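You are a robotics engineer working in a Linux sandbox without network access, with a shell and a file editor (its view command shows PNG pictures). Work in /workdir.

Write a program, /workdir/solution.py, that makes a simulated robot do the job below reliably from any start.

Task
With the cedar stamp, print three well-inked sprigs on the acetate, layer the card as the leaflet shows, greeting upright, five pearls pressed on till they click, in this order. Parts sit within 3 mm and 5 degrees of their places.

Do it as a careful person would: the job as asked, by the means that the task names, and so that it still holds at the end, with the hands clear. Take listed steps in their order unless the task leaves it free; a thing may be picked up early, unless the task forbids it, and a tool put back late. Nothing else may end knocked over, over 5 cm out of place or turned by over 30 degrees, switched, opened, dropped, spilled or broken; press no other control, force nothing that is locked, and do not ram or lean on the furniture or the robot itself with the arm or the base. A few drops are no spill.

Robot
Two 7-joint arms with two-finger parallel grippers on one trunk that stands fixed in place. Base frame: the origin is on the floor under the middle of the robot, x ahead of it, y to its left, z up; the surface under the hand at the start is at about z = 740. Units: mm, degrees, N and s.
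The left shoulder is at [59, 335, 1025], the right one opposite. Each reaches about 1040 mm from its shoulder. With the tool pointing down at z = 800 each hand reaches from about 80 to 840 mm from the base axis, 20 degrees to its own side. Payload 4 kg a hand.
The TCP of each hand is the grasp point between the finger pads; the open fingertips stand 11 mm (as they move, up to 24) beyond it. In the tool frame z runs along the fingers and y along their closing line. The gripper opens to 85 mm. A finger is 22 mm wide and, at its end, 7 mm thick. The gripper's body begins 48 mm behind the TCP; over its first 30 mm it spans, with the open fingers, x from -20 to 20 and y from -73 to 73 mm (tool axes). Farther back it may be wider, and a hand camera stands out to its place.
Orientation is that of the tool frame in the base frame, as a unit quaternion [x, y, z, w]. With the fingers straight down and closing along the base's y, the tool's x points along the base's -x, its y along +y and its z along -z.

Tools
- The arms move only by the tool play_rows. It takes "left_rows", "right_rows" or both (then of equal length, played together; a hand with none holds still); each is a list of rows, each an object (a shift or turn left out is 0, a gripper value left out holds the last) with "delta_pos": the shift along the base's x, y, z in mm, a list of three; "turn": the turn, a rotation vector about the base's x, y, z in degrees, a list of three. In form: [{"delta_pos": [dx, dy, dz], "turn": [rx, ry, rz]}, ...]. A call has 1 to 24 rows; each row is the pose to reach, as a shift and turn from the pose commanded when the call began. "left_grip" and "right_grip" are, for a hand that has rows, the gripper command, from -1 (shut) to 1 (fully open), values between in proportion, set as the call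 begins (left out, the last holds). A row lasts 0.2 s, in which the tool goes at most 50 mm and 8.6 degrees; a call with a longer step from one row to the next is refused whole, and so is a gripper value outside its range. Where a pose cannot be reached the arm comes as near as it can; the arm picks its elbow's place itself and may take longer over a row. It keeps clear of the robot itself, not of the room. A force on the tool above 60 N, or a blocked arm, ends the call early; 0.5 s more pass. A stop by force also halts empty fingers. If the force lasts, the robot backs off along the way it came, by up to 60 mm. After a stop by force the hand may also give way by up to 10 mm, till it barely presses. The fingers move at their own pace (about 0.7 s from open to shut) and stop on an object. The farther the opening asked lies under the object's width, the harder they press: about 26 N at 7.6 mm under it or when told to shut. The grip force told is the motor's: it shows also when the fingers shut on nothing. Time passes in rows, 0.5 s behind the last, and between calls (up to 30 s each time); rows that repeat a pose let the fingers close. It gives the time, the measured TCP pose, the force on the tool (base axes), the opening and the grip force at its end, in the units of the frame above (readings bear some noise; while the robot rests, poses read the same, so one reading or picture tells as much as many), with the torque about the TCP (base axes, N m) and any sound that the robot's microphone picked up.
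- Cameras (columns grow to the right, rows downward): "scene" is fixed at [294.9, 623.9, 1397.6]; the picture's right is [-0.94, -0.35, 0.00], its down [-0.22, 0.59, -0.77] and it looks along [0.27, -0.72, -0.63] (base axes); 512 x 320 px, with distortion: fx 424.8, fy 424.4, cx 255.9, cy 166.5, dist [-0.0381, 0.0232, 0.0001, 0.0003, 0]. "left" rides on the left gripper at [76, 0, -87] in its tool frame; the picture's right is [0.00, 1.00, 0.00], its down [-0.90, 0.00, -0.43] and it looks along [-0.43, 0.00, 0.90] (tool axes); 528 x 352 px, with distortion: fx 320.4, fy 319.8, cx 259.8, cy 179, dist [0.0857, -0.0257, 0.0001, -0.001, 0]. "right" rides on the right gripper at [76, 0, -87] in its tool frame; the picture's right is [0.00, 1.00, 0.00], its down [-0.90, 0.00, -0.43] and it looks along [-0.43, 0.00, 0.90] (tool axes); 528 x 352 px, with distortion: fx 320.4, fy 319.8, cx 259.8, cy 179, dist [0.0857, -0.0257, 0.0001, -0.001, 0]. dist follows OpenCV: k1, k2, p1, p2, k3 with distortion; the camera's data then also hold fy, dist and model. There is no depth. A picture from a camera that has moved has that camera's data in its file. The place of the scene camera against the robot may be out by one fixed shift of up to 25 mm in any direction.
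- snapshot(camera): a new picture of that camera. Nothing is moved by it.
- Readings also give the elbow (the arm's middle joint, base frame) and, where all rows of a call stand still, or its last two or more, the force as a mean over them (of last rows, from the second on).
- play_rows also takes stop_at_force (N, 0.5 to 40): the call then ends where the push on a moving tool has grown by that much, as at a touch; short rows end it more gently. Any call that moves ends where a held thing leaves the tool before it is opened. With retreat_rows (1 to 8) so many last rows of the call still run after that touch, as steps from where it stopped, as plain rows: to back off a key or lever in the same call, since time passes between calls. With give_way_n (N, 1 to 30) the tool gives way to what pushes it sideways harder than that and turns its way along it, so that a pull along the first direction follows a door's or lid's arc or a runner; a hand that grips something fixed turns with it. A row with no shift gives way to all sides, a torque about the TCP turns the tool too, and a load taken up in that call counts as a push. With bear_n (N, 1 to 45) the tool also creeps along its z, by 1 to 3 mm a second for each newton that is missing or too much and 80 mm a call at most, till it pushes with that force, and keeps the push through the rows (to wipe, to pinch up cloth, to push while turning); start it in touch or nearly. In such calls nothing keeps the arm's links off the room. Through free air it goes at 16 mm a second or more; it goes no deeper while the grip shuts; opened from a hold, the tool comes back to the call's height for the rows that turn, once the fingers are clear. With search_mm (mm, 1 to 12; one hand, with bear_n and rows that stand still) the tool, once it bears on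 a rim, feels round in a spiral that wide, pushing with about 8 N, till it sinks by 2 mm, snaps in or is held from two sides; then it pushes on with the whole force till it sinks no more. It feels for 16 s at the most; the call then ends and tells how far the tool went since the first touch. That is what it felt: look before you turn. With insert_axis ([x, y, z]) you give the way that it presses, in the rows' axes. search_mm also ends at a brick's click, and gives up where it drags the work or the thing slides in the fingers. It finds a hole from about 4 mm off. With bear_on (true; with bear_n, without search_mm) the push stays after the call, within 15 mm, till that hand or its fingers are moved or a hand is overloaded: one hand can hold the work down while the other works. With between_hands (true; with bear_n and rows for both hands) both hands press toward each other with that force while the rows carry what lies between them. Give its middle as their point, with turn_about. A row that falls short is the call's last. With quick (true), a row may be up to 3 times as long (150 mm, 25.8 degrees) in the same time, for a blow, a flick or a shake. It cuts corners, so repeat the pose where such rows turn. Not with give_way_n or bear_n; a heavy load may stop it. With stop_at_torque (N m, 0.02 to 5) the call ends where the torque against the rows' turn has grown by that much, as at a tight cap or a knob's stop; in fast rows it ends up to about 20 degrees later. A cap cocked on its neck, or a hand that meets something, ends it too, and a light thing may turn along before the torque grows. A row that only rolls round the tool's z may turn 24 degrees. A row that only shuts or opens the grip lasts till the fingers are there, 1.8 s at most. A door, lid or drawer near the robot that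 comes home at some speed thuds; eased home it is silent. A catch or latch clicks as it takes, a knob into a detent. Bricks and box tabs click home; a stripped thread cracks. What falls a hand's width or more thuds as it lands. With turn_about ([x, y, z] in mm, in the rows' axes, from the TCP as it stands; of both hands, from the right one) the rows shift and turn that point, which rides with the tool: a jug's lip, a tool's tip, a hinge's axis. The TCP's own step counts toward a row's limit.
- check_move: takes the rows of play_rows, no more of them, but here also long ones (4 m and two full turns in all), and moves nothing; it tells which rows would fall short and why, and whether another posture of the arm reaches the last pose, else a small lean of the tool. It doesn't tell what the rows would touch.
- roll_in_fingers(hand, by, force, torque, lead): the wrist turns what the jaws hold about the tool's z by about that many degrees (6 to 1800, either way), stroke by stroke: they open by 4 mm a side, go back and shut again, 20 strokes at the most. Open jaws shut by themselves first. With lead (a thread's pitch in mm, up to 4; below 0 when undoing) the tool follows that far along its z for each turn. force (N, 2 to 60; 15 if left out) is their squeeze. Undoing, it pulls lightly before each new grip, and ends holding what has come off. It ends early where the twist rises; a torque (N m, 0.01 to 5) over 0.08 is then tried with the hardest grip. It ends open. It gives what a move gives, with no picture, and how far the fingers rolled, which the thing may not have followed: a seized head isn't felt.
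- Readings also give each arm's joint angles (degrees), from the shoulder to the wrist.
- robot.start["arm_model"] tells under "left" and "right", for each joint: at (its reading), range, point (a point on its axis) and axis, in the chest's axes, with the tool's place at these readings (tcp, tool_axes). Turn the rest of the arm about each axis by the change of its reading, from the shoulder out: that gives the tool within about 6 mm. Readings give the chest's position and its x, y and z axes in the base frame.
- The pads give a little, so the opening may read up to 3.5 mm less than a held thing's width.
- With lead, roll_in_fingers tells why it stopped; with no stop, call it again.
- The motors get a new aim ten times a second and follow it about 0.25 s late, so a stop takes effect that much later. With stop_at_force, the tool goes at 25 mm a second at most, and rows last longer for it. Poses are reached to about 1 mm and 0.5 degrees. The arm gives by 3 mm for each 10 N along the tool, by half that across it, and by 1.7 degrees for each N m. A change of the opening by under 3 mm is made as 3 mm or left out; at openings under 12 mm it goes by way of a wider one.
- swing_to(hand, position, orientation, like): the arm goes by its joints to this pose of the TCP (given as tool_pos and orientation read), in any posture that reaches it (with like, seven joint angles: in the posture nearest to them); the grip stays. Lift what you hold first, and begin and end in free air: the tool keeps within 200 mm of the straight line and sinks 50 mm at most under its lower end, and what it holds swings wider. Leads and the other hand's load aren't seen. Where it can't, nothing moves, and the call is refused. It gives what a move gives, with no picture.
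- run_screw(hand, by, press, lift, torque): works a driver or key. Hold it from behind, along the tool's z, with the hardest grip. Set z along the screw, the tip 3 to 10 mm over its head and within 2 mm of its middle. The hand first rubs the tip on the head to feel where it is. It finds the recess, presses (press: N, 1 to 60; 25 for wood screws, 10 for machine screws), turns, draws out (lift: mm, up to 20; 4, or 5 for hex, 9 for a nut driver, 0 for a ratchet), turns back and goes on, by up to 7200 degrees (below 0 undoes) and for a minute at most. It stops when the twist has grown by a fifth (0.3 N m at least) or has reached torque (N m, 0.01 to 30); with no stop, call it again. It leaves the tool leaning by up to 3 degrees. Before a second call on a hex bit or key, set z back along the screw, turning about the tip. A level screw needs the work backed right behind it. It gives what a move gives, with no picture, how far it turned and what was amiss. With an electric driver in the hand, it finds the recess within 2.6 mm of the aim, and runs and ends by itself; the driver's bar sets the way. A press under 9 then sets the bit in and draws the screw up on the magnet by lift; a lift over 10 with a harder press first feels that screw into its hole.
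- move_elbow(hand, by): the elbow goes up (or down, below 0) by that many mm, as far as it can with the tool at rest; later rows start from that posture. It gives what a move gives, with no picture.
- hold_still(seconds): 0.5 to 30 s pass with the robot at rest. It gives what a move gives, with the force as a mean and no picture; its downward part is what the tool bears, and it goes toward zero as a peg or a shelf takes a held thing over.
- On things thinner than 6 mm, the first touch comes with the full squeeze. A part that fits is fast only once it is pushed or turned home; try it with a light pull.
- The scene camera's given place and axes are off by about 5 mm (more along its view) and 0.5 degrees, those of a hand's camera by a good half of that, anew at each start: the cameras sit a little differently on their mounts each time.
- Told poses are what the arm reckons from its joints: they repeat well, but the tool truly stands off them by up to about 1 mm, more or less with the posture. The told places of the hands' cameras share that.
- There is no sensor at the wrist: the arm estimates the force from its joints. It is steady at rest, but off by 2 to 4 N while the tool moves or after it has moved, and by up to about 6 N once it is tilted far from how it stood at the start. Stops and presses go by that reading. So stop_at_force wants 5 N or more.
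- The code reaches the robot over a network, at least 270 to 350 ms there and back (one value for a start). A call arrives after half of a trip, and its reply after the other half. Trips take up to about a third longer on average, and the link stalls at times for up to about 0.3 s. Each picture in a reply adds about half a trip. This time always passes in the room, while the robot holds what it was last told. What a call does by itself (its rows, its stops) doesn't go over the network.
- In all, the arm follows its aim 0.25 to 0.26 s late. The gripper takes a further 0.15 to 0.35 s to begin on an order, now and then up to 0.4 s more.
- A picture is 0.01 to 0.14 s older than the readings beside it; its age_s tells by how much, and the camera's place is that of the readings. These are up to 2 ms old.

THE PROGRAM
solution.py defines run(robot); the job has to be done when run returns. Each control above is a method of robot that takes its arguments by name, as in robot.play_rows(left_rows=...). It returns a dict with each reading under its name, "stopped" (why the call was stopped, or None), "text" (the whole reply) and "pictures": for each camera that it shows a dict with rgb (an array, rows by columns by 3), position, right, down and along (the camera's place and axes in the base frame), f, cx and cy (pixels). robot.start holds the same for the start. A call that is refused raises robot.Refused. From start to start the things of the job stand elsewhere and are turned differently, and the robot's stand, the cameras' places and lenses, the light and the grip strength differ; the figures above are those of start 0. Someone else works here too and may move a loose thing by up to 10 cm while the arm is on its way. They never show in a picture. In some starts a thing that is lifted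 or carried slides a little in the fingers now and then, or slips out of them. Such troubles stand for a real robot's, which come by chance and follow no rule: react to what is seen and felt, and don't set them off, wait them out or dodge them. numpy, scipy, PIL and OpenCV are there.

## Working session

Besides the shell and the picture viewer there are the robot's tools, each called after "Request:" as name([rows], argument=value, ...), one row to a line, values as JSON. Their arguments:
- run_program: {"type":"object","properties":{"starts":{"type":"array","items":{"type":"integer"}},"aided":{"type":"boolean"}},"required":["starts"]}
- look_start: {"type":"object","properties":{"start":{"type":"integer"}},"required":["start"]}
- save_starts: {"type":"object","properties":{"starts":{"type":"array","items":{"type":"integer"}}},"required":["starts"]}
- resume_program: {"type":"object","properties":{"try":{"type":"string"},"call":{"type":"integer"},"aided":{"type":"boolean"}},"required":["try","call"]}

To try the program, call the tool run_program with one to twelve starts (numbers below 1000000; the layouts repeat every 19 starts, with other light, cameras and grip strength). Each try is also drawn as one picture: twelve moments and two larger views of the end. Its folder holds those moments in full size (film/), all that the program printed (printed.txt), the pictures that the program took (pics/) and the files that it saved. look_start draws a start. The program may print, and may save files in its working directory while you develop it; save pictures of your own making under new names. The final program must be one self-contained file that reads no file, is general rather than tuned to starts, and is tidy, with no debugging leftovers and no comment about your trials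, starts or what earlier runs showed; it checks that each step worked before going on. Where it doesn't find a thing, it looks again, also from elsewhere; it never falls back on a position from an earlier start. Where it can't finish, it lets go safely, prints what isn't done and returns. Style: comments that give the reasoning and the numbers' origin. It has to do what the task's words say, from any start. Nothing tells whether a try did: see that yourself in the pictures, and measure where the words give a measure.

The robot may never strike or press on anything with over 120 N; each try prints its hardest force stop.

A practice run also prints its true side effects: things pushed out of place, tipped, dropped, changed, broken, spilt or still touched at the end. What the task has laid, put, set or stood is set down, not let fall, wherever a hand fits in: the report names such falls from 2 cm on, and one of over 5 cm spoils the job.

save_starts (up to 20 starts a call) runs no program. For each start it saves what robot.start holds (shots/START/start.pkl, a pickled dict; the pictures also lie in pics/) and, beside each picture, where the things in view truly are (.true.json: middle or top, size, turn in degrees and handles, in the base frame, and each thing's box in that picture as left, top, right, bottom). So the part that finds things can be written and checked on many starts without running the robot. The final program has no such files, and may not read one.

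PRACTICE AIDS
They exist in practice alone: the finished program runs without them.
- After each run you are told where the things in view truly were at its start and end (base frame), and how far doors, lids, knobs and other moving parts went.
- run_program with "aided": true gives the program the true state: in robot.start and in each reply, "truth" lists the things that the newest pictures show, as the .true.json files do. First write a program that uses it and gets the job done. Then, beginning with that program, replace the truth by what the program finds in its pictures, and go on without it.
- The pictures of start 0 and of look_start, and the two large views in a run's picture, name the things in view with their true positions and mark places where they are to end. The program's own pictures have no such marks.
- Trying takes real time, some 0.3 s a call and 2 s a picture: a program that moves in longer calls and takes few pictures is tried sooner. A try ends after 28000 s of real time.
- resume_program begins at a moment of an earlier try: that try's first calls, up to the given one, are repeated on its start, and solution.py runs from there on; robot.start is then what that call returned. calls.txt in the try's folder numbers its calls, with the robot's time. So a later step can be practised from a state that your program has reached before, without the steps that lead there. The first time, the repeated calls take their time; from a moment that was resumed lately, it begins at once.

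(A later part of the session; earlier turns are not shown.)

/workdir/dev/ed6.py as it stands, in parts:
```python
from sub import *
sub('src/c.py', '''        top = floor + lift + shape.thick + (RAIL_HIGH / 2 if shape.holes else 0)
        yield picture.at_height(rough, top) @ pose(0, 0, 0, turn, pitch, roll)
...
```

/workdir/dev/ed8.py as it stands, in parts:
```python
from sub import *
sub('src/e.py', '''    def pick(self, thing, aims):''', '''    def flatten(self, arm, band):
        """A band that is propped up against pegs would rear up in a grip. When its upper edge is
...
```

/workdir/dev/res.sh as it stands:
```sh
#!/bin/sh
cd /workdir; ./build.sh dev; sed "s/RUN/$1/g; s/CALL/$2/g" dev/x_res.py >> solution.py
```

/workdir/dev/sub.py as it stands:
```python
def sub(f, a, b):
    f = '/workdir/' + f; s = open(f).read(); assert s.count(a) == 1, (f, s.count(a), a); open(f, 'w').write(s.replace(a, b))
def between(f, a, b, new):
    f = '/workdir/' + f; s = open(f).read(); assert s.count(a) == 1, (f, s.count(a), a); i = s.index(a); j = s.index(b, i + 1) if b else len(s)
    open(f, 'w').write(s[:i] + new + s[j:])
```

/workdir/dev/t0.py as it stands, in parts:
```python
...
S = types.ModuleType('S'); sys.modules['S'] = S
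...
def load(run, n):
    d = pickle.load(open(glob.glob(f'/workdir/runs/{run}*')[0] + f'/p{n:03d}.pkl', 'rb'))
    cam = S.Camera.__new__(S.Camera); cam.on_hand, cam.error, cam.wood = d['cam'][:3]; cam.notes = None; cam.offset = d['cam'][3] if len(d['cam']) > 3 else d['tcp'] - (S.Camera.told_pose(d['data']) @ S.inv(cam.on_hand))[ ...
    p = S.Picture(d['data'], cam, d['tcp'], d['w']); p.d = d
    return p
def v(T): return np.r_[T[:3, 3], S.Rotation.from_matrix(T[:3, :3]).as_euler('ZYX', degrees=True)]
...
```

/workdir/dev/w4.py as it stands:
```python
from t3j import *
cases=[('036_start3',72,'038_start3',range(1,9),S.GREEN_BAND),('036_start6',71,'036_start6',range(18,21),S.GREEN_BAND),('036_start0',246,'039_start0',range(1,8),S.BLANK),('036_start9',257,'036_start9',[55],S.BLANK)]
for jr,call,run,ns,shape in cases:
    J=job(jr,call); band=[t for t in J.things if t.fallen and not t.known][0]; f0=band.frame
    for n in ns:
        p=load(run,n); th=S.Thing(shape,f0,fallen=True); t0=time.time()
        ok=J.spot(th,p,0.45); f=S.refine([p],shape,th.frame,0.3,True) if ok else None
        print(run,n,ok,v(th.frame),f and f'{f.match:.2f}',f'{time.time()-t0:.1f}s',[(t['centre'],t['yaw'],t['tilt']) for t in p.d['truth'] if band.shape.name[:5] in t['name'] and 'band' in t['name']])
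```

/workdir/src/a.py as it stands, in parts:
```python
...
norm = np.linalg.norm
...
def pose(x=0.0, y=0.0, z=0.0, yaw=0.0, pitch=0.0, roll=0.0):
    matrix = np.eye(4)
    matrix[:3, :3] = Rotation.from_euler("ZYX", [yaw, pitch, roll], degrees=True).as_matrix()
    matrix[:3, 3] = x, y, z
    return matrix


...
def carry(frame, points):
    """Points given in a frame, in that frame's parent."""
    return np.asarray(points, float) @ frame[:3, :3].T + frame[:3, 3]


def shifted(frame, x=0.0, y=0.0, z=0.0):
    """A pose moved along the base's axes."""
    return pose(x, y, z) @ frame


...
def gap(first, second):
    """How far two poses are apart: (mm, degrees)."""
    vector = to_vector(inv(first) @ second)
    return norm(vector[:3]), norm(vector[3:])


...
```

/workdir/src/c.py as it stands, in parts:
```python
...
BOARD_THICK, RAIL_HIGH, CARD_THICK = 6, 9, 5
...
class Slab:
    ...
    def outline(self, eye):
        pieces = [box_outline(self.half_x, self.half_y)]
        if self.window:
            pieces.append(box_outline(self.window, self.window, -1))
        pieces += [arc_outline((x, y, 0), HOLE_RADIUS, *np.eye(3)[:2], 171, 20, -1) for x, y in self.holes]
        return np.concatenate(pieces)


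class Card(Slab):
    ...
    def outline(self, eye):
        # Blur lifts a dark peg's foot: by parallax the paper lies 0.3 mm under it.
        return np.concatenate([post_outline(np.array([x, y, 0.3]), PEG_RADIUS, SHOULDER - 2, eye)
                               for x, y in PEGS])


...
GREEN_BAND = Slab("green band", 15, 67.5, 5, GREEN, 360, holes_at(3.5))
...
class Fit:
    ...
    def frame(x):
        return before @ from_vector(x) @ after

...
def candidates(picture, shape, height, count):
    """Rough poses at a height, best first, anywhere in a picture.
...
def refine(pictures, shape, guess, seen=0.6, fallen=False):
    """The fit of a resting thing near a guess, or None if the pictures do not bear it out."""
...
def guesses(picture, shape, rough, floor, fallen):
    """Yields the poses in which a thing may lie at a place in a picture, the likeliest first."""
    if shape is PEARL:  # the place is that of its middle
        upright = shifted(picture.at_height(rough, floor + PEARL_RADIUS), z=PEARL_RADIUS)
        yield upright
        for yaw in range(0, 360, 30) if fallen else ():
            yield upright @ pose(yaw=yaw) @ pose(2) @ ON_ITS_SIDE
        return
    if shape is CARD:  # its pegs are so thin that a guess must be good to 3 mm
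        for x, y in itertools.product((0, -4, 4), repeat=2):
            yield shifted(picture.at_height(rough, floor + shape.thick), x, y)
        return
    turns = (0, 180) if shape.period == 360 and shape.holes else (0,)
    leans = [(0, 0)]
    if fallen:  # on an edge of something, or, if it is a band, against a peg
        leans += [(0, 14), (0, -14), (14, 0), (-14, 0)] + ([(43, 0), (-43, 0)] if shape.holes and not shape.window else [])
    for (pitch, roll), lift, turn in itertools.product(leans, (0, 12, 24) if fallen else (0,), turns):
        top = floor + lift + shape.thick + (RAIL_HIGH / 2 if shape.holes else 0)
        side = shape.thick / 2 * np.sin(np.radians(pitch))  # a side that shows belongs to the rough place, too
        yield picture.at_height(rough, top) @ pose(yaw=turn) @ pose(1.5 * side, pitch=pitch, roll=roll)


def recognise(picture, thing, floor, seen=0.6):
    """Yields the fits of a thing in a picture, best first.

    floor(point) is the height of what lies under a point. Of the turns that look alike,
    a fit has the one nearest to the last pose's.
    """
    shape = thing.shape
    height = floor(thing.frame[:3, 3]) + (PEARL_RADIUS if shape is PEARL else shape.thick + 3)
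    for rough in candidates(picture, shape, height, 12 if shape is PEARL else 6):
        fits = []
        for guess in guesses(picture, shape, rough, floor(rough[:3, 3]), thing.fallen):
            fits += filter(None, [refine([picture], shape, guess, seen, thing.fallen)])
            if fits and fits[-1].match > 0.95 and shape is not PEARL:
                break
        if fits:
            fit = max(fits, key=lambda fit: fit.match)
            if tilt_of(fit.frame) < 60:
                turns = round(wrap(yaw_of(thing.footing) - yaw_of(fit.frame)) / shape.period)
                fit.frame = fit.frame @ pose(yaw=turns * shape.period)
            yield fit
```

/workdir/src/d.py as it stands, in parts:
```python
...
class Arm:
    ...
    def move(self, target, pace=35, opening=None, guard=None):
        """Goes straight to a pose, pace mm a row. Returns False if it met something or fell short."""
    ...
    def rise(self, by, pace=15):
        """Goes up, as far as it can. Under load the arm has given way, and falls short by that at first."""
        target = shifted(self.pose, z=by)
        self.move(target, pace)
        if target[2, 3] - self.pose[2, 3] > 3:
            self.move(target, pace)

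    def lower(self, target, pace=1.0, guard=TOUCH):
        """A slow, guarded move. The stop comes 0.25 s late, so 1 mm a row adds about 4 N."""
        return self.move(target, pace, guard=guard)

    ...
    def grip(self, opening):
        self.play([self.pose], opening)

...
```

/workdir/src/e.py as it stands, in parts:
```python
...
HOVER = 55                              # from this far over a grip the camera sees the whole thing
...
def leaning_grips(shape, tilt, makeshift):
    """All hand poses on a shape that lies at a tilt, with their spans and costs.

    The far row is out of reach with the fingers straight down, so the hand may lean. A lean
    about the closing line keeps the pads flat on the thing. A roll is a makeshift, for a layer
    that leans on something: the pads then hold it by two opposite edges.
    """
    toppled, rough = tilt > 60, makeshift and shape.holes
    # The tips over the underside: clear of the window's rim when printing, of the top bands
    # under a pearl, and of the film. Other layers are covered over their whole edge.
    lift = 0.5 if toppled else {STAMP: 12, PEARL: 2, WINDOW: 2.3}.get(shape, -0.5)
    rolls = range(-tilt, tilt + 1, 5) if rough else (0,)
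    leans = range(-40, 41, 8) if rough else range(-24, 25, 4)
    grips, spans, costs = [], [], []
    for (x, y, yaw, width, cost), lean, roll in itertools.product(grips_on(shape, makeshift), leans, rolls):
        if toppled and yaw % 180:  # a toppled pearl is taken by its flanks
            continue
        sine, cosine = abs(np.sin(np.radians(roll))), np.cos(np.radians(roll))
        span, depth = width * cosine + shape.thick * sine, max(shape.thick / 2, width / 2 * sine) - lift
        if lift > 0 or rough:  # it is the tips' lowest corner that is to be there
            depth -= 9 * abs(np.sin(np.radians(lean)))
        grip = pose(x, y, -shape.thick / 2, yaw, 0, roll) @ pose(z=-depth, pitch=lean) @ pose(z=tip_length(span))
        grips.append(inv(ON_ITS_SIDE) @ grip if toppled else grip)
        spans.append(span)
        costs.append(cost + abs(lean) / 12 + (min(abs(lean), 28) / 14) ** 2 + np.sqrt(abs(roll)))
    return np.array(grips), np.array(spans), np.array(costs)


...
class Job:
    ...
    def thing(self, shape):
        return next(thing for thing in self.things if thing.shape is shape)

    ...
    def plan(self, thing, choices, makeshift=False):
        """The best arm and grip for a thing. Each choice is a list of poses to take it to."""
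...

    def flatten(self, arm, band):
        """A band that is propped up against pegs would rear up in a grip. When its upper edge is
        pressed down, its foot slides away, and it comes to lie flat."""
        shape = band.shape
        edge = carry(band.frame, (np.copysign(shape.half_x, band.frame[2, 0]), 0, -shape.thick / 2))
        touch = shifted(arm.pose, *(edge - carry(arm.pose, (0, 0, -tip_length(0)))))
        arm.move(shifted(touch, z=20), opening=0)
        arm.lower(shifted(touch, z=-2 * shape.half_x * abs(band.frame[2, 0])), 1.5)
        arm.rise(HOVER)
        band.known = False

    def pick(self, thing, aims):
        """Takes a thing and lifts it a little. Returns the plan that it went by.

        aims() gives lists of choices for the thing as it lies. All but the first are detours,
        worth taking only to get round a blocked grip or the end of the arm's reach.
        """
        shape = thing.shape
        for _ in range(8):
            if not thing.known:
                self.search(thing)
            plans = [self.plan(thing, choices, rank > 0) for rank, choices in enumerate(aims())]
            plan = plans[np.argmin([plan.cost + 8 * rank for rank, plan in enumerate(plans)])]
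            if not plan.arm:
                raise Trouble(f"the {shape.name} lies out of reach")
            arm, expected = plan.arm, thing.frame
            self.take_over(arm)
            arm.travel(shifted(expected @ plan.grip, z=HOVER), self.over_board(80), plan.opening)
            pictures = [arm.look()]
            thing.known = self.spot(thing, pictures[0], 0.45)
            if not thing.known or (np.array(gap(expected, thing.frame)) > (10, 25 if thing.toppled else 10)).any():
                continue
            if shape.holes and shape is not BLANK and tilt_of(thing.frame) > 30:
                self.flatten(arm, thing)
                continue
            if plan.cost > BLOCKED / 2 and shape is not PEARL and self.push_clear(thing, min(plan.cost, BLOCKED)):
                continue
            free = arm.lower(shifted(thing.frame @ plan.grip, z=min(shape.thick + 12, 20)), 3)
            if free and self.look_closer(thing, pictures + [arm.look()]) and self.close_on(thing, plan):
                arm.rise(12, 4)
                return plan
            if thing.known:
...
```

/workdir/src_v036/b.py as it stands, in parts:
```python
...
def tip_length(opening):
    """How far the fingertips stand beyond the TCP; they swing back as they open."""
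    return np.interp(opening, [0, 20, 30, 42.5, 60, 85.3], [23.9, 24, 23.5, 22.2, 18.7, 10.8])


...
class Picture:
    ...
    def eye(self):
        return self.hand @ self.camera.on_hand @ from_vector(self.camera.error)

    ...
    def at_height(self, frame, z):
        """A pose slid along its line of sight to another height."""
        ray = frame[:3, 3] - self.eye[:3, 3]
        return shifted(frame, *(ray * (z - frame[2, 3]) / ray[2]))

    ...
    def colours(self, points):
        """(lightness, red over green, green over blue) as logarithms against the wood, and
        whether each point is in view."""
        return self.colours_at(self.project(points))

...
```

Request:
resume_program(try="036_start3", call=72, aided=true)

```text
start 3: the program ran to its end; ended at 383 s after 94 calls; force stops 0; side effects: none; picture: runs/042_start3/film.png
truly, at the start (base frame, mm): cedar stamp middle [670.0, 315.0, 758.0], turned -90.0 degrees; framed acetate window middle [540.0, 260.0, 750.0], turned -90.0 degrees; red ribbon band middle [660.0, -140.0, 757.0], turned -90.0 degrees; green spacer band middle [738.0, -140.0, 757.0], turned -90.0 degrees; gold card frame middle [540.0, -140.0, 757.0], turned -90.0 degrees; cream greeting band middle [495.0, 60.0, 757.0], turned -90.0 degrees; white holly band middle [742.0, 60.0, 761.0], turned -90.0 degrees; large red pearl middle [740.0, 190.0, 754.0], turned -90.0 degrees; large red pearl middle [675.0, 190.0, 754.0], turned -90.0 degrees; large red pearl middle [740.0, 248.0, 754.0], turned -90.0 degrees; large red pearl middle [675.0, 248.0, 754.0], turned -90.0 degrees; large red pearl middle [740.0, 306.0, 754.0], turned -90.0 degrees; green ink pad middle [565.0, 440.0, 748.0],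 turned -90.0 degrees; music paper card back middle [620.0, 60.0, 764.0], turned -90.0 degrees; card project board middle [620.0, 60.0, 755.0], turned -90.0 degrees; red napkin middle [564.0, -395.0, 757.0], its own corners [[630.0, -298.0, 745.0], [587.0, -364.0, 740.0], [487.0, -490.0, 741.0], [609.0, -383.0, 778.0]], 28% lying open
truly, at the end (base frame, mm): cedar stamp middle [671.0, 316.0, 758.0], turned -88.0 degrees; framed acetate window middle [540.0, 260.0, 750.0], turned -90.0 degrees; red ribbon band middle [660.0, -140.0, 757.0], turned -90.0 degrees; green spacer band middle [698.0, 2.0, 752.0], turned -97.0 degrees; gold card frame middle [540.0, -140.0, 757.0], turned -90.0 degrees; cream greeting band middle [495.0, 60.0, 757.0], turned -90.0 degrees; white holly band middle [741.0, 60.0, 761.0], turned -86.0 degrees; large red pearl middle [740.0, 190.0, 754.0], turned -90.0 degrees; large red pearl middle [675.0, 190.0, 754.0], turned -90.0 degrees; large red pearl middle [740.0, 248.0, 754.0], turned -90.0 degrees; large red pearl middle [675.0, 248.0, 754.0], turned -90.0 degrees; large red pearl middle [740.0, 306.0, 754.0], turned -90.0 degrees; red napkin middle [564.0, -395.0, 757.0], its own corners [[630.0, -298.0, 745.0], [587.0, -364.0, 740.0], [487.0, -490.0, 741.0], [609.0, -383.0, 778.0]], 28% lying open; green ink pad middle [565.0, 440.0, 748.0], turned -90.0 degrees; folded cream t-shirt middle [773.0, -393.0, 771.0], turned -89.0 degrees; folded cream t-shirt middle [767.0, -388.0, 750.0], turned -91.0 degrees
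FAILED the green band could not be gripped
```

```bash
cd /workdir && cut -c1-190 runs/042_start3/dev.log | head -60
```

```text
[73 t162]   . r 1  [672.3, 54.7, 847.3] F [-1.3, -0.9, 0.9] w 47.2 0.1 J7 64.4 
[74 t164]   . r 5 {'right_grip': 1.0} [618.9, -50.8, 925.2] F [-1.3, 1.1, 0.1] w 85.0 0.0 J7 65.8 
[75 t164] look 1 right
[76 t171]   . r 9  [449.4, -409.7, 999.9] F [-1.3, 0.6, 0.7] w 85.0 0.2 J7 104.3 
[77 t174]   . l 12 {'left_grip': 1.0} [620.2, 59.8, 926.2] F [0.0, 1.3, 0.2] w 85.0 0.0 J7 60.8 
[78 t174] look 2 left
[79 t182]   . l 9  [450.9, 409.3, 999.3] F [-0.5, -0.3, -1.3] w 85.0 0.1 J7 100.3 
[80 t185]   . r 9 {'right_grip': 1.0} [620.9, -159.6, 925.4] F [0.1, 1.8, -0.2] w 85.0 0.1 J7 75.9 
[81 t185] look 3 right
[82 t188]   . r 7  [449.1, -410.6, 1000.0] F [-2.0, 0.3, -0.5] w 85.0 0.1 J7 104.3 
[83 t191]   . l 9 {'left_grip': 1.0} [618.8, 171.3, 926.9] F [-1.4, -0.6, -1.3] w 85.0 0.0 J7 71.2 
[84 t191] look 4 left
[85 t195]   . l 7  [450.4, 408.3, 998.8] F [0.7, 0.8, -1.6] w 85.0 0.1 J7 99.8 
[86 t198]   . r 7 {'right_grip': 1.0} [619.9, -270.7, 926.9] F [-2.9, -0.3, 1.5] w 85.0 0.0 J7 87.0 
[87 t198] look 5 right
[88 t201]   . r 6  [451.1, -408.2, 998.8] F [-1.9, 0.8, 0.9] w 85.0 0.0 J7 103.6 
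[89 t204]   . l 7 {'left_grip': 1.0} [618.9, 281.3, 926.9] F [-0.3, 0.1, -1.5] w 85.0 0.0 J7 82.4 
[90 t204] look 6 left
[91 t211]   . l 5  [449.5, 410.0, 999.8] F [0.3, 1.5, -4.0] w 85.0 0.0 J7 100.2 
[92 t214]   . r 6 {'right_grip': 1.0} [618.4, -381.9, 926.8] F [-1.1, 1.4, 0.3] w 85.0 0.0 J7 99.5 
[93 t214] look 7 right
[94 t217]   . r 5  [450.7, -409.2, 998.9] F [-2.8, 1.0, 0.4] w 85.0 0.0 J7 103.8 
[95 t219]   . l 6 {'left_grip': 1.0} [620.5, 389.3, 925.1] F [0.5, -0.3, -1.3] w 85.0 0.0 J7 93.5 
[96 t219] look 8 left
[97 t221]   . l 4 {'left_grip': 1.0} [619.3, 498.6, 926.6] F [0.6, -0.6, -1.9] w 85.0 0.0 J7 105.2 
[98 t221] look 9 left
[99 t224]   . l 5  [449.3, 410.8, 999.7] F [0.8, -0.1, -1.3] w 85.0 0.1 J7 99.5 
[100 t230]   . r 22 {'right_grip': 1.0} [598.6, -93.9, 934.9] F [-0.4, 2.2, 0.9] w 85.0 0.0 J7 -75.4 
[101 t231]   . r 3 {'right_grip': 1.0} [619.7, -50.4, 926.1] F [-0.5, 1.0, 2.2] w 85.0 0.1 J7 -100.5 
[102 t231] look 10 right
[103 t241]   . r 22  [469.6, -366.3, 991.8] F [-2.5, -0.7, 0.8] w 85.0 0.2 J7 77.5 
[104 t243]   . r 3  [450.8, -410.2, 1000.1] F [-2.0, -0.1, -0.1] w 85.0 0.1 J7 104.8 
[105 t248]   . l 22 {'left_grip': 1.0} [606.7, 88.2, 931.1] F [1.0, 0.7, -2.5] w 85.0 0.1 J7 -87.8 
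[106 t250]   . l 3 {'left_grip': 1.0} [619.1, 60.3, 927.0] F [2.5, 0.2, -2.1] w 85.0 0.1 J7 -104.4 
[107 t250] look 11 left
[108 t263]   . l 22  [470.4, 368.4, 990.4] F [1.3, -0.7, -2.7] w 85.0 0.1 J7 72.9 
[109 t265]   . l 3  [449.9, 409.5, 1000.7] F [-0.2, 0.5, -0.4] w 85.0 0.1 J7 99.0 
[110 t270]   . r 22 {'right_grip': 1.0} [599.8, -190.9, 934.6] F [-2.4, 0.7, -2.0] w 85.0 0.1 J7 -64.8 
[111 t271]   . r 3 {'right_grip': 1.0} [619.0, -159.6, 925.1] F [-1.5, 0.9, -0.1] w 85.0 0.0 J7 -86.9 
[112 t271] look 12 right
[112 t271] spot green band True [690.97  -9.49 767.7   -0.87  48.49   1.41] m0.39 s1.00 TRUE [691.0, 2.0, 759.0] y-2.0 t46 z[746.0, 771.0]
[112 t271] search SEARCHED green band
[113 t281]   . r 22 {'right_grip': -0.17379175279550418} [682.7, -33.4, 841.2] F [-1.5, 1.2, -0.9] w 35.7 0.0 J7 54.2 
[114 t282]   . r 2 {'right_grip': -0.17379175279550418} [688.5, -22.5, 833.3] F [-2.2, 1.4, 0.9] w 35.7 0.0 J7 68.5 
[115 t282] look 13 right
[115 t282] spot green band True [693.28   1.85 759.52  -1.91  47.5    0.22] m0.55 s0.87 TRUE [691.0, 2.0, 759.0] y-2.0 t46 z[746.0, 771.0]
[116 t287]   . r 1 {'right_grip': -0.1353238272581373} [691.0, -21.6, 827.2] F [-1.9, -1.7, 0.2] w 35.7 0.1 J7 67.3 
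[117 t287] look 14 right
[117 t287] spot green band True [693.14   2.02 759.21  -2.22  47.69  -0.11] m0.94 s0.96 TRUE [691.0, 2.0, 759.0] y-2.0 t46 z[746.0, 771.0]
[118 t289]   . r 1 {'right_grip': -1.0} [682.3, -0.9, 811.8] F [-2.1, 1.0, -0.5] w 0.0 31.0 J7 65.8 
[119 t292]   . r 22 {'stop_at_force': 6} [683.3, -0.6, 803.7] F [0.7, 1.8, 3.4] w 0.0 31.3 J7 65.9 ["stopped in row 9 (right hand): the force on the tool changed by as much as was asked; the
[120 t293]   . r 4  [682.5, -0.2, 858.9] F [-0.6, -1.4, -1.4] w 0.0 30.9 J7 64.7 
[121 t295]   . r 3 {'right_grip': 1.0} [619.5, -50.3, 925.0] F [1.2, 2.2, -0.3] w 85.0 0.1 J7 65.0 
[122 t295] look 15 right
[122 t295] spot green band True [694.05  -0.07 752.9   -1.9   44.05   0.41] m0.61 s0.63 TRUE [691.0, 2.0, 758.0] y-2.0 t44 z[746.0, 770.0]
[122 t295] search SEARCHED green band
[123 t301]   . r 4 {'right_grip': -0.1353238272581373} [690.8, -31.5, 824.5] F [-1.4, 0.5, -0.3] w 36.8 0.0 J7 63.2 
[124 t303]   . r 1 {'right_grip': -0.1353238272581373} [690.8, -32.0, 819.5] F [-2.5, 1.4, 1.2] w 36.8 0.1 J7 63.8 
[125 t303] look 16 right
[125 t303] spot green band True [694.01  -4.46 746.58  -4.84  48.23  -3.16] m0.82 s0.74 TRUE [691.0, 2.0, 758.0] y-2.0 t44 z[746.0, 770.0]
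```

```bash
cd /workdir && cut -c1-190 runs/042_start3/dev.log | tail -n +61 | grep -v "look [0-9]"
```

```text
[126 t305]   . r 2 {'right_grip': -1.0} [681.3, -4.8, 803.1] F [-3.9, -0.2, 3.3] w 3.5 39.7 J7 61.4 
[127 t307]   . r 22 {'stop_at_force': 6} [681.0, -4.7, 803.2] F [-2.8, 1.4, 1.0] w 3.5 39.5 J7 61.4 ["stopped in row 4 (right hand): the force on the tool changed by as much as was asked; th
[128 t308]   . r 4  [680.7, -4.5, 837.1] F [-0.4, 1.2, 0.5] w 0.0 34.6 J7 61.2 ['stopped in row 3 (right hand): the held thing left the tool; the commanded pose is now the measured one']
[129 t309]   . r 2  [680.8, -4.5, 858.7] F [-1.5, 0.3, 1.4] w 0.0 34.3 J7 61.2 
[130 t311]   . r 3 {'right_grip': 1.0} [619.9, -50.7, 926.3] F [-1.5, 3.3, 2.6] w 85.0 0.0 J7 64.4 
[131 t311] spot green band True [694.17   0.65 754.38  -2.26  45.84   0.04] m0.47 s0.63 TRUE [691.0, 2.0, 758.0] y-2.0 t46 z[746.0, 771.0]
[131 t311] search SEARCHED green band
[132 t316]   . r 4 {'right_grip': -0.1353238272581373} [691.2, -34.6, 825.2] F [-3.5, 0.7, -1.1] w 36.8 0.1 J7 67.5 
[133 t318]   . r 1 {'right_grip': -0.1353238272581373} [691.3, -34.6, 820.2] F [-2.1, -0.6, -0.2] w 36.8 0.0 J7 67.1 
[134 t318] spot green band True [692.37  -6.18 747.76 179.53 -42.69  -2.78] m0.64 s0.76 TRUE [691.0, 2.0, 758.0] y-2.0 t46 z[746.0, 771.0]
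[135 t321]   . r 1  [691.5, -34.5, 826.8] F [-2.6, 1.3, -0.6] w 36.8 0.0 J7 67.0 
[136 t326]   . r 22 {'right_grip': -0.1353238272581373} [688.9, -37.5, 826.3] F [-2.1, 1.5, 0.1] w 36.8 0.1 J7 -90.0 
[137 t328]   . r 3 {'right_grip': -0.1353238272581373} [688.1, -38.8, 824.3] F [-1.4, 0.5, 0.6] w 36.8 0.2 J7 -104.2 
[138 t329]   . r 1 {'right_grip': -0.1353238272581373} [689.4, -38.2, 812.9] F [-3.3, 0.3, 0.9] w 36.8 0.1 J7 -104.0 
[139 t329] spot green band True [693.03  -0.29 760.3   -1.34  47.02   1.17] m0.60 s0.95 TRUE [691.0, 2.0, 758.0] y-2.0 t46 z[746.0, 771.0]
[140 t334]   . r 1  [689.6, -39.2, 825.4] F [-3.2, 1.5, -0.3] w 36.8 0.0 J7 -104.4 
[141 t339]   . r 22 {'right_grip': -0.1353238272581373} [690.5, -24.5, 827.4] F [0.3, 1.1, -1.1] w 36.8 0.1 J7 47.0 
[142 t340]   . r 3 {'right_grip': -0.1353238272581373} [690.3, -23.9, 826.3] F [-1.4, 0.8, 0.8] w 36.8 0.1 J7 68.2 
[143 t340] spot green band True [693.08   1.83 758.89  -2.27  46.79   0.  ] m0.95 s0.93 TRUE [691.0, 2.0, 758.0] y-2.0 t46 z[746.0, 771.0]
[144 t342]   . r 1 {'right_grip': -1.0} [681.8, -1.7, 812.1] F [-1.4, 0.7, 0.4] w 0.0 35.4 J7 66.3 
[145 t345]   . r 22 {'stop_at_force': 6} [683.1, -1.8, 801.4] F [-1.1, 0.9, 0.8] w 0.0 34.8 J7 66.5 ["stopped in row 11 (right hand): the force on the tool changed by as much as was asked; t
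[146 t347]   . r 4  [681.6, -1.6, 857.4] F [-2.1, 0.9, 0.6] w 0.0 35.6 J7 65.2 
[147 t348]   . r 3 {'right_grip': 1.0} [619.8, -51.0, 924.6] F [-3.3, -0.2, 0.3] w 85.0 0.0 J7 65.0 
[148 t348] spot green band True [692.23   3.54 756.58  -6.9    5.61   1.24] m0.67 s0.64 TRUE [694.0, 2.0, 752.0] y-7.0 t12 z[746.0, 759.0]
[148 t348] search SEARCHED green band
[149 t354]   . r 4 {'right_grip': -0.004197184553161093} [690.8, -8.3, 831.2] F [-3.0, 0.9, 1.0] w 42.0 0.0 J7 61.9 
[150 t354] spot green band True [694.05   2.54 754.93  -7.01  11.04   1.89] m0.98 s1.00 TRUE [694.0, 2.0, 752.0] y-7.0 t12 z[746.0, 759.0]
[151 t358]   . r 14 {'stop_at_force': 6} [693.9, -10.7, 790.6] F [-1.5, 2.3, 0.3] w 42.0 0.9 J7 62.3 
[152 t358] look_closer green band True [694.45   2.48 754.04  -7.04  12.17   0.91] m0.85 s1.00 TRUE [694.0, 2.0, 752.0] y-7.0 t12 z[746.0, 759.0]
[153 t360]   . r 3 {'stop_at_force': 6} [695.4, -10.2, 784.0] F [-1.8, -0.3, 0.6] w 42.3 0.9 J7 61.7 
[154 t362]   . r 8 {'stop_at_force': 6} [694.1, -9.7, 775.1] F [-2.7, -0.8, 0.1] w 42.0 0.0 J7 61.6 ["stopped in row 8 (right hand): the force on the tool changed by as much as was asked; th
[154 t362] close_on => False
[155 t364]   . r 4  [695.1, -9.8, 830.6] F [-0.5, 1.1, 0.8] w 42.0 0.2 J7 60.2 
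[156 t366]   . r 1 {'right_grip': -0.0020594475599791107} [697.1, 18.5, 828.5] F [-1.4, 0.2, 0.7] w 42.0 0.1 J7 58.8 
[157 t366] spot green band True [697.38   2.65 756.04  -5.86  12.92   1.63] m0.96 s1.00 TRUE [697.0, 2.0, 752.0] y-6.0 t13 z[746.0, 758.0]
[158 t369]   . r 13 {'stop_at_force': 6} [699.7, 19.0, 792.0] F [-1.1, 2.0, 1.6] w 42.0 0.1 J7 60.8 
[159 t369] look_closer green band True [697.51   2.6  755.13  -6.08  13.02   0.87] m0.94 s0.85 TRUE [697.0, 2.0, 752.0] y-6.0 t13 z[746.0, 758.0]
[160 t371]   . r 3 {'stop_at_force': 6} [699.5, 19.0, 785.8] F [-1.0, -0.2, -0.2] w 42.0 0.0 J7 60.2 
[161 t374]   . r 8 {'stop_at_force': 6} [699.9, 18.9, 775.4] F [-2.3, -1.7, 3.9] w 42.0 0.0 J7 60.4 
[162 t375]   . r 1 {'right_grip': -0.38147121226586134} [700.1, 18.6, 776.1] F [-0.8, 0.7, 5.3] w 26.9 2.5 J7 60.2 
[163 t377]   . r 1 {'right_grip': -0.0020594475599791107} [699.9, 18.6, 776.0] F [-1.5, 1.4, 0.3] w 42.3 0.1 J7 60.2 
[163 t377] close_on => False
[164 t379]   . r 4  [700.3, 18.3, 828.6] F [-1.4, 1.8, 1.4] w 42.3 0.1 J7 59.0 
[165 t380]   . r 1  [700.2, 18.4, 844.5] F [-2.3, 1.1, 1.2] w 42.3 0.0 J7 58.6 
[166 t383]   . r 12  [449.1, -409.5, 1001.4] F [-1.2, 1.0, 1.1] w 42.3 0.0 J7 102.8 
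[166 t383] END cpu 50.230232785
```

```bash
cd /workdir/dev && cat > w6.py <<'EOF'
from t3j import *
import itertools, sys
# every picture that shows the steep green band
cases=[]
for run in ('038_start3','042_start3','036_start6','036_start3'):
    for f in sorted(glob.glob(f'/workdir/runs/{run}/p*.pkl')):
        n=int(f[-7:-4]); p=load(run,n)
        t=[t for t in p.d['truth'] or [] if 'green sp' in t['name']]
        if t and 40<t[0]['tilt']<50 and not p.d['held']:
            c=np.array(t[0]['centre'],float); T=S.pose(*c,t[0]['yaw']+90,t[0]['tilt'])@S.pose(z=2.5)
            o=S.GREEN_BAND.outline(S.UP)[:,0]; seen=p.colours(S.carry(T,o))[1].mean()
            if seen>0.6: cases.append((run,n,p,T,seen))
print(len(cases))
pickle.dump([(r,n,T,s) for r,n,p,T,s in cases],open('/tmp/steep.pkl','wb'))
for r,n,p,T,s in cases:
    cs=S.candidates(p,S.GREEN_BAND,754,6)
    cs=[c for c in cs if S.norm((p.at_height(c,T[2,3])-T)[:2,3])<40]
    f=S.refine([p],S.GREEN_BAND,T,0.3,True)
    print(r,n,f'{s:.2f}',[(v(p.at_height(c,T[2,3]))-v(T))[[0,1,3]] for c in cs], f and f'{f.match:.2f}', 'eye',(p.eye[:3,3]-T[:3,3]).round())
EOF
python w6.py
```

```text
30
038_start3 1 0.63 [array([-6.91, -3.96,  2.  ]), array([ -3.02, -35.12,   8.  ])] 0.91 eye [-74.  21. 248.]
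038_start3 2 1.00 [array([-2.76,  1.48,  2.  ]), array([ -4.68, -29.24, 176.  ]), array([ -0.83,  32.21, 176.  ])] 0.94 eye [ -1.  38. 162.]
038_start3 3 0.63 [array([-6.53, -3.7 ,  2.  ]), array([ -2.64, -34.86,   8.  ])] 0.92 eye [-73.  21. 249.]
038_start3 4 1.00 [array([-3.75,  0.16,  2.  ]), array([ -5.68, -30.65, 176.  ]), array([  0.1 ,  30.96, 176.  ])] 0.94 eye [-10.  55. 173.]
038_start3 5 1.00 [array([-2.16,  0.02,  2.  ]), array([ -4.08, -30.69, 176.  ]), array([-0.24, 30.73,  2.  ])] 0.94 eye [ -6.  59. 161.]
038_start3 6 0.62 [array([-6.78, -3.86,  2.  ]), array([ -2.89, -35.02,   5.  ])] 0.92 eye [-74.  22. 249.]
038_start3 7 0.77 [array([-3.13, -7.62,  2.  ]), array([-1.21, 23.04,  2.  ]), array([ -1.21, -38.29,   2.  ])] 0.95 eye [  2.  24. 154.]
038_start3 8 0.68 [array([ -4.38, -10.07, 179.  ]), array([ 1.3 , 20.23,  2.  ])] 0.96 eye [  2.  25. 120.]
042_start3 1 0.63 [array([ 0.21, -3.89,  2.  ]), array([ -3.68, -35.04,   5.  ])] 0.91 eye [-74.  21. 247.]
042_start3 2 0.61 [array([-7.38,  5.19,  2.  ]), array([ -5.44,  36.35, 179.  ])] 0.91 eye [-74. -19. 249.]
042_start3 10 1.00 [array([ -0.85,   0.26, 176.  ]), array([-6.69, 31.42,  2.  ]), array([ -6.69, -30.89,   2.  ])] 0.80 eye [ -72. -126.  249.]
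042_start3 11 1.00 [array([-3.7 , -1.66,  5.  ]), array([-5.64, 29.5 ,  2.  ]), array([ -7.59, -32.81, 173.  ])] 0.87 eye [-73. 135. 249.]
042_start3 12 1.00 [array([ -1.81,  -3.85, 176.  ]), array([  0.14, -35.01,   2.  ]), array([ 0.14, 27.3 ,  2.  ])] 0.87 eye [ -73. -235.  248.]
042_start3 13 1.00 [array([ -0.36,  -1.31, 179.  ]), array([ -2.28, -32.06,   2.  ]), array([-2.28, 29.45,  2.  ])] 0.96 eye [ -5.  35. 167.]
042_start3 14 0.98 [array([ -3.39,  -1.89, 179.  ]), array([-1.47, 28.81,  2.  ]), array([ -5.3 , -32.59, 176.  ])] 0.94 eye [  4.  38. 159.]
042_start3 15 0.63 [array([-6.71, -3.87,  2.  ]), array([ -4.76, -35.14, 176.  ])] 0.93 eye [-74.  21. 248.]
042_start3 16 0.68 [array([-2.08, -8.25,  2.  ]), array([ -4.  , -39.01,   2.  ]), array([ -0.16,  22.5 , 176.  ])] 0.97 eye [ -2.  39. 143.]
042_start3 17 0.63 [array([-6.56, -4.18,  2.  ]), array([ -2.65, -35.46,   5.  ])] 0.93 eye [-74.  21. 249.]
042_start3 18 0.76 [array([ -1.34,  -7.41, 179.  ]), array([-3.27, 23.43,  2.  ]), array([ -3.27, -38.26,   2.  ])] 0.96 eye [  2.  25. 153.]
042_start3 19 0.96 [array([-1.85, -2.8 ,  2.  ]), array([ 0.07, 27.88,  2.  ]), array([ -3.76, -33.49, 176.  ])] 0.80 eye [  -9. -116.  134.]
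042_start3 20 0.94 [array([ -2.61,  -0.98, 179.  ]), array([ -4.54, -31.87, 176.  ]), array([ -0.68,  29.92, 176.  ])] 0.95 eye [  2.  33. 161.]
036_start6 18 0.63 [array([1.12, 5.68, 2.  ]), array([ -2.79,  36.95, 176.  ]), array([ -6.7, -25.6, 173. ])] 0.92 eye [-72. -21. 248.]
036_start6 19 0.61 [array([-5.92, -5.18,  2.  ]), array([ -2.01, -36.46,   5.  ])] 0.91 eye [-72.  18. 251.]
036_start6 20 0.90 [array([ -0.47,   0.12, 179.  ]), array([-0.47, 33.09,  2.  ]), array([ -2.41, -30.9 ,   2.  ])] 0.97 eye [ 37.  -3. 183.]
036_start3 17 0.63 [array([-7.53, -3.76,  2.  ]), array([ -3.63, -34.91,   5.  ])] 0.90 eye [-74.  22. 247.]
036_start3 18 0.61 [array([0.57, 4.87, 2.  ]), array([-3.33, 36.03,  5.  ])] 0.92 eye [-74. -19. 249.]
036_start3 26 1.00 [array([ -1.62,   0.99, 176.  ]), array([ -7.46, -30.16,   2.  ]), array([  0.33,  32.14, 173.  ])] 0.82 eye [ -73. -125.  248.]
036_start3 27 1.00 [array([-2.84, -0.5 ,  5.  ]), array([-6.74, 30.66,  2.  ]), array([ -6.74, -31.66, 173.  ])] 0.89 eye [-72. 134. 250.]
036_start3 28 1.00 [array([ -1.96,  -2.28, 176.  ]), array([ -7.8 , -33.44,   2.  ]), array([ 1.93, 28.88,  2.  ])] 0.87 eye [ -74. -235.  249.]
036_start3 29 1.00 [array([-3.1 ,  0.39,  5.  ]), array([  0.8 ,  31.55, 173.  ]), array([ -6.99, -30.76, 173.  ])] 0.85 eye [-73. 244. 249.]
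```

```bash
cd /workdir/dev && cat > w7.py <<'EOF'
from t3j import *
import itertools, sys
from multiprocessing import Pool
cases=pickle.load(open('/tmp/steep.pkl','rb'))
sh=S.GREEN_BAND
def one(c):
    r,n,T,s=c; p=load(r,n); out={}
    cs=S.candidates(p,sh,754,6); rough=min(cs,key=lambda c:S.norm((p.at_height(c,T[2,3])-T)[:2,3]))
    for pitch,lift,turn,dx,dy in itertools.product((40,-40,46,-46),(0,12,24),(0,180),(-4,0,3,6),(0,-6,6)):
        if lift==24 and dy: continue
        g=p.at_height(rough,746+lift+5+4.5)@S.pose(yaw=turn)@S.pose(dx*np.sign(pitch),dy,pitch=pitch)
        f=S.refine([p],sh,g,0.45,True)
        out[pitch,lift,turn,dx,dy]=f and (f.match,f.seen,*S.gap(f.frame,T),f.frame)
    return out
if __name__=='__main__':
    cv2.setNumThreads(1)
    res=Pool(2).map(one,cases); pickle.dump(res,open('/tmp/steep_res.pkl','wb'))
EOF
time OMP_NUM_THREADS=1 OPENBLAS_NUM_THREADS=1 python w7.py
cat > w8.py <<'EOF'
import pickle,itertools,numpy as np
res=pickle.load(open('/tmp/steep_res.pkl','rb'))
def ev(P,Ls,DX,DY):
    good=bad=none=0
    for o in res:
        fs=[f for k,f in o.items() if f and abs(k[0]) in P and k[1] in Ls and k[3] in DX and k[4] in DY]
        if not fs: none+=1; continue
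        f=max(fs,key=lambda f:f[0])
        if f[2]<9 and f[3]<8: good+=1
        else: bad+=1
    return good,bad,none,4*len(P)*len(Ls)*len(DX)*len(DY)
R=[]
for P in ((40,),(46,),(40,46)):
  for Ls in ((0,),(12,),(0,12),(0,12,24)):
    for k in (1,2,3):
      for DX in itertools.combinations((-4,0,3,6),k):
        for DY in ((0,),(-6,6),(0,-6,6)): R.append((ev(P,Ls,DX,DY),P,Ls,DX,DY))
for lim in (4,8,12,16,24,36,48,200):
    print(lim,sorted([r for r in R if r[0][3]<=lim],key=lambda r:(-r[0][0],r[0][1],r[0][3]))[:3])
EOF
python w8.py
```

```text
4 [((15, 5, 10, 4), (46,), (0,), (3,), (0,)), ((14, 1, 15, 4), (40,), (0,), (3,), (0,)), ((12, 1, 17, 4), (40,), (0,), (6,), (0,))]
8 [((20, 1, 9, 8), (40,), (0,), (0, 6), (0,)), ((20, 1, 9, 8), (46,), (0,), (0, 3), (0,)), ((19, 1, 10, 8), (46,), (0,), (0, 6), (0,))]
12 [((21, 1, 8, 12), (40,), (0,), (0, 3, 6), (0,)), ((21, 1, 8, 12), (46,), (0,), (0, 3, 6), (0,)), ((20, 1, 9, 8), (40,), (0,), (0, 6), (0,))]
16 [((22, 1, 7, 16), (46,), (0,), (0, 3), (-6, 6)), ((21, 1, 8, 12), (40,), (0,), (0, 3, 6), (0,)), ((21, 1, 8, 12), (46,), (0,), (0, 3, 6), (0,))]
24 [((24, 1, 5, 24), (46,), (0,), (0, 3), (0, -6, 6)), ((24, 1, 5, 24), (46,), (12,), (0, 3), (0, -6, 6)), ((23, 1, 6, 24), (40,), (0,), (0, 3), (0, -6, 6))]
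36 [((25, 1, 4, 36), (46,), (0,), (0, 3, 6), (0, -6, 6)), ((24, 1, 5, 24), (46,), (0,), (0, 3), (0, -6, 6)), ((24, 1, 5, 24), (46,), (12,), (0, 3), (0, -6, 6))]
48 [((25, 1, 4, 36), (46,), (0,), (0, 3, 6), (0, -6, 6)), ((25, 1, 4, 48), (40, 46), (0,), (0, 3), (0, -6, 6)), ((25, 2, 3, 48), (46,), (0, 12), (0, 3), (0, -6, 6))]
200 [((26, 1, 3, 72), (40, 46), (0,), (0, 3, 6), (0, -6, 6)), ((26, 2, 2, 72), (46,), (0, 12), (0, 3, 6), (0, -6, 6)), ((26, 2, 2, 108), (46,), (0, 12, 24), (0, 3, 6), (0, -6, 6))]
real	2m43.281s
user	5m10.777s
sys	0m0.668s
```

```bash
cd /workdir/dev && cat > ed9.py <<'EOF'
from sub import *
between('src/c.py', '''    turns = (0, 180) if shape.period == 360''', '''def recognise(''', '''    ways = [pose()]  # their z lifts the guess along the line of sight
    if fallen:  # on top of something, or on an edge of it
        leans = (0, 0), (0, 14), (0, -14), (14, 0), (-14, 0)
        ways = [pose(0, 0, lift, 0, *lean) for lean in leans for lift in (0, 12, 24)]
        if shape.holes and not shape.window:  # a band propped against pegs, whose rough place is less sure
            ways += [pose(side * x, y, 12, 0, side * 45) for y in (0, -6, 6) for x in (0, 3) for side in (1, -1)]
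    top = floor + shape.thick + (RAIL_HIGH / 2 if shape.holes else 0)
    for way, turn in itertools.product(ways, (0, 180) if shape.period == 360 and shape.holes else (0,)):
        yield picture.at_height(rough, top + way[2, 3]) @ pose(yaw=turn) @ shifted(way, z=-way[2, 3])


''')
between('src/e.py', '    def flatten(self', '    def pick(self', '''    def flatten(self, band, plan):
        """A band that is propped against pegs would rear up in a grip. When its upper edge is
        pressed down instead, its foot slides away and it comes to lie flat."""
        arm, shape, slope = plan.arm, band.shape, band.frame[2, 0]
        along = carry(plan.grip, (0, 0, -tip_length(plan.span)))[1]  # there no peg is in the way
        edge = carry(band.frame, (np.copysign(shape.half_x, slope), along, -shape.thick / 2))
        touch = shifted(arm.pose, *(edge - carry(arm.pose, (0, 0, -tip_length(0)))))
        arm.move(shifted(touch, z=40), opening=0)
        arm.lower(shifted(touch, z=CARD_THICK - shape.width * abs(slope)), 2)
        arm.rise(HOVER)
        band.known = False

''')
sub('src/e.py', 'self.flatten(arm, thing)', 'self.flatten(thing, plan)')
sub('src/e.py', '''        span, depth = width * cosine + shape.thick * sine, max(shape.thick / 2, width / 2 * sine) - lift
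''', '''        span, depth = width * cosine + shape.thick * sine, (width * sine + shape.thick * cosine) / 2 - lift
''')
sub('src/e.py', '''        shape = thing.shape
        for _ in range(8):
            if not thing.known:''', '''        shape = thing.shape
        for _ in range(12):
            if not thing.known:''')
EOF
python ed9.py; python w4.py; cd ..; dev/res.sh 036_start3 0072
```

```text
038_start3 1 True [692.44   3.14 761.13  -2.65  47.95  -0.44] 0.91 3.7s [([691.0, 2.0, 759.0], -92.0, 46)]
038_start3 2 True [693.28   2.03 759.37  -2.14  47.33  -0.01] 0.94 2.6s [([691.0, 2.0, 759.0], -92.0, 46)]
038_start3 3 True [692.86   2.07 759.77  -1.63  47.14   0.55] 0.92 3.3s [([691.0, 2.0, 759.0], -92.0, 46)]
038_start3 4 True [693.31   2.07 759.06  -2.43  47.62  -0.38] 0.94 3.8s [([691.0, 2.0, 759.0], -92.0, 46)]
038_start3 5 True [693.14   2.   759.35  -2.16  47.7   -0.02] 0.94 3.7s [([691.0, 2.0, 759.0], -92.0, 46)]
038_start3 6 True [692.81   2.53 760.6   -2.42  47.33  -0.28] 0.90 3.4s [([691.0, 2.0, 759.0], -92.0, 46)]
038_start3 7 True [693.31   1.75 759.43  -1.86  47.61   0.33] 0.95 3.6s [([691.0, 2.0, 759.0], -92.0, 46)]
038_start3 8 True [696.2   22.5  768.38  -1.15  60.16   1.12] 0.80 6.9s [([691.0, 2.0, 759.0], -92.0, 46)]
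036_start6 18 True [692.91 -44.79 760.62  -1.03  46.44   0.65] 0.93 2.5s [([691.0, -44.0, 758.0], -92.0, 46)]
036_start6 19 True [693.89 -44.32 760.98  -3.01  46.42  -1.17] 0.91 2.4s [([691.0, -44.0, 758.0], -92.0, 46)]
036_start6 20 True [693.74 -44.67 760.79  -1.74  46.31   0.16] 0.97 1.0s [([691.0, -44.0, 758.0], -92.0, 46)]
039_start0 1 True [712.97 -91.18 755.05  -0.66 -38.96  -0.76] 0.96 2.0s [([717.0, -91.0, 751.0], -91.0, 142)]
039_start0 2 True [713.16 -91.16 755.28  -0.49 -37.6   -0.89] 0.97 1.0s [([717.0, -91.0, 751.0], -91.0, 142)]
039_start0 3 False [682.68 -90.14 794.67  -0.08   0.     0.  ] None 0.1s [([717.0, -91.0, 751.0], -91.0, 142)]
039_start0 4 True [714.15 -64.48 755.85  -1.51 -37.69  -0.58] 0.99 1.0s [([718.0, -65.0, 751.0], -92.0, 142)]
039_start0 5 True [714.3  -64.73 755.89  -1.59 -37.79  -0.47] 0.98 1.1s [([718.0, -65.0, 751.0], -92.0, 142)]
039_start0 6 True [714.23 -65.38 754.44  -1.25 -37.22  -1.  ] 0.96 1.0s [([718.0, -65.0, 751.0], -92.0, 142)]
039_start0 7 False [682.68 -90.14 794.67  -0.08   0.     0.  ] None 8.9s [([718.0, -65.0, 751.0], -92.0, 142)]
036_start9 55 True [707.15 -92.46 755.07  -1.17 -40.66  -0.31] 0.93 2.1s [([710.0, -91.0, 751.0], -91.0, 142)]
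1816 solution.py
```

Request:
resume_program(try="036_start3", call=72, aided=true)

```text
start 3: the program ran to its end; ended at 253 s after 50 calls; force stops 0; side effects: none; picture: runs/043_start3/film.png
truly, at the start (base frame, mm): cedar stamp middle [670.0, 315.0, 758.0], turned -90.0 degrees; framed acetate window middle [540.0, 260.0, 750.0], turned -90.0 degrees; red ribbon band middle [660.0, -140.0, 757.0], turned -90.0 degrees; green spacer band middle [738.0, -140.0, 757.0], turned -90.0 degrees; gold card frame middle [540.0, -140.0, 757.0], turned -90.0 degrees; cream greeting band middle [495.0, 60.0, 757.0], turned -90.0 degrees; white holly band middle [742.0, 60.0, 761.0], turned -90.0 degrees; large red pearl middle [740.0, 190.0, 754.0], turned -90.0 degrees; large red pearl middle [675.0, 190.0, 754.0], turned -90.0 degrees; large red pearl middle [740.0, 248.0, 754.0], turned -90.0 degrees; large red pearl middle [675.0, 248.0, 754.0], turned -90.0 degrees; large red pearl middle [740.0, 306.0, 754.0], turned -90.0 degrees; green ink pad middle [565.0, 440.0, 748.0], turned -90.0 degrees; music paper card back middle [620.0, 60.0, 764.0], turned -90.0 degrees; card project board middle [620.0, 60.0, 755.0], turned -90.0 degrees; red napkin middle [564.0, -395.0, 757.0], its own corners [[630.0, -298.0, 745.0], [587.0, -364.0, 740.0], [487.0, -490.0, 741.0], [609.0, -383.0, 778.0]], 28% lying open
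truly, at the end (base frame, mm): cedar stamp middle [671.0, 316.0, 758.0], turned -88.0 degrees; framed acetate window middle [540.0, 260.0, 750.0], turned -90.0 degrees; red ribbon band middle [660.0, -140.0, 757.0], turned -90.0 degrees; green spacer band middle [673.0, 60.0, 753.0], turned -90.0 degrees; gold card frame middle [540.0, -140.0, 757.0], turned -90.0 degrees; cream greeting band middle [495.0, 60.0, 757.0], turned -90.0 degrees; white holly band middle [742.0, 60.0, 761.0], turned -90.0 degrees; large red pearl middle [740.0, 190.0, 754.0], turned -90.0 degrees; large red pearl middle [675.0, 190.0, 754.0], turned -90.0 degrees; large red pearl middle [740.0, 248.0, 754.0], turned -90.0 degrees; large red pearl middle [675.0, 248.0, 754.0], turned -90.0 degrees; large red pearl middle [740.0, 306.0, 754.0], turned -90.0 degrees; card project board middle [620.0, 60.0, 755.0], turned -90.0 degrees; music paper card back middle [620.0, 60.0, 764.0], turned -90.0 degrees; card leaflet middle [915.0, 90.0, 873.0], turned -90.0 degrees; green ink pad middle [565.0, 440.0, 748.0], turned -90.0 degrees
laid green band
```

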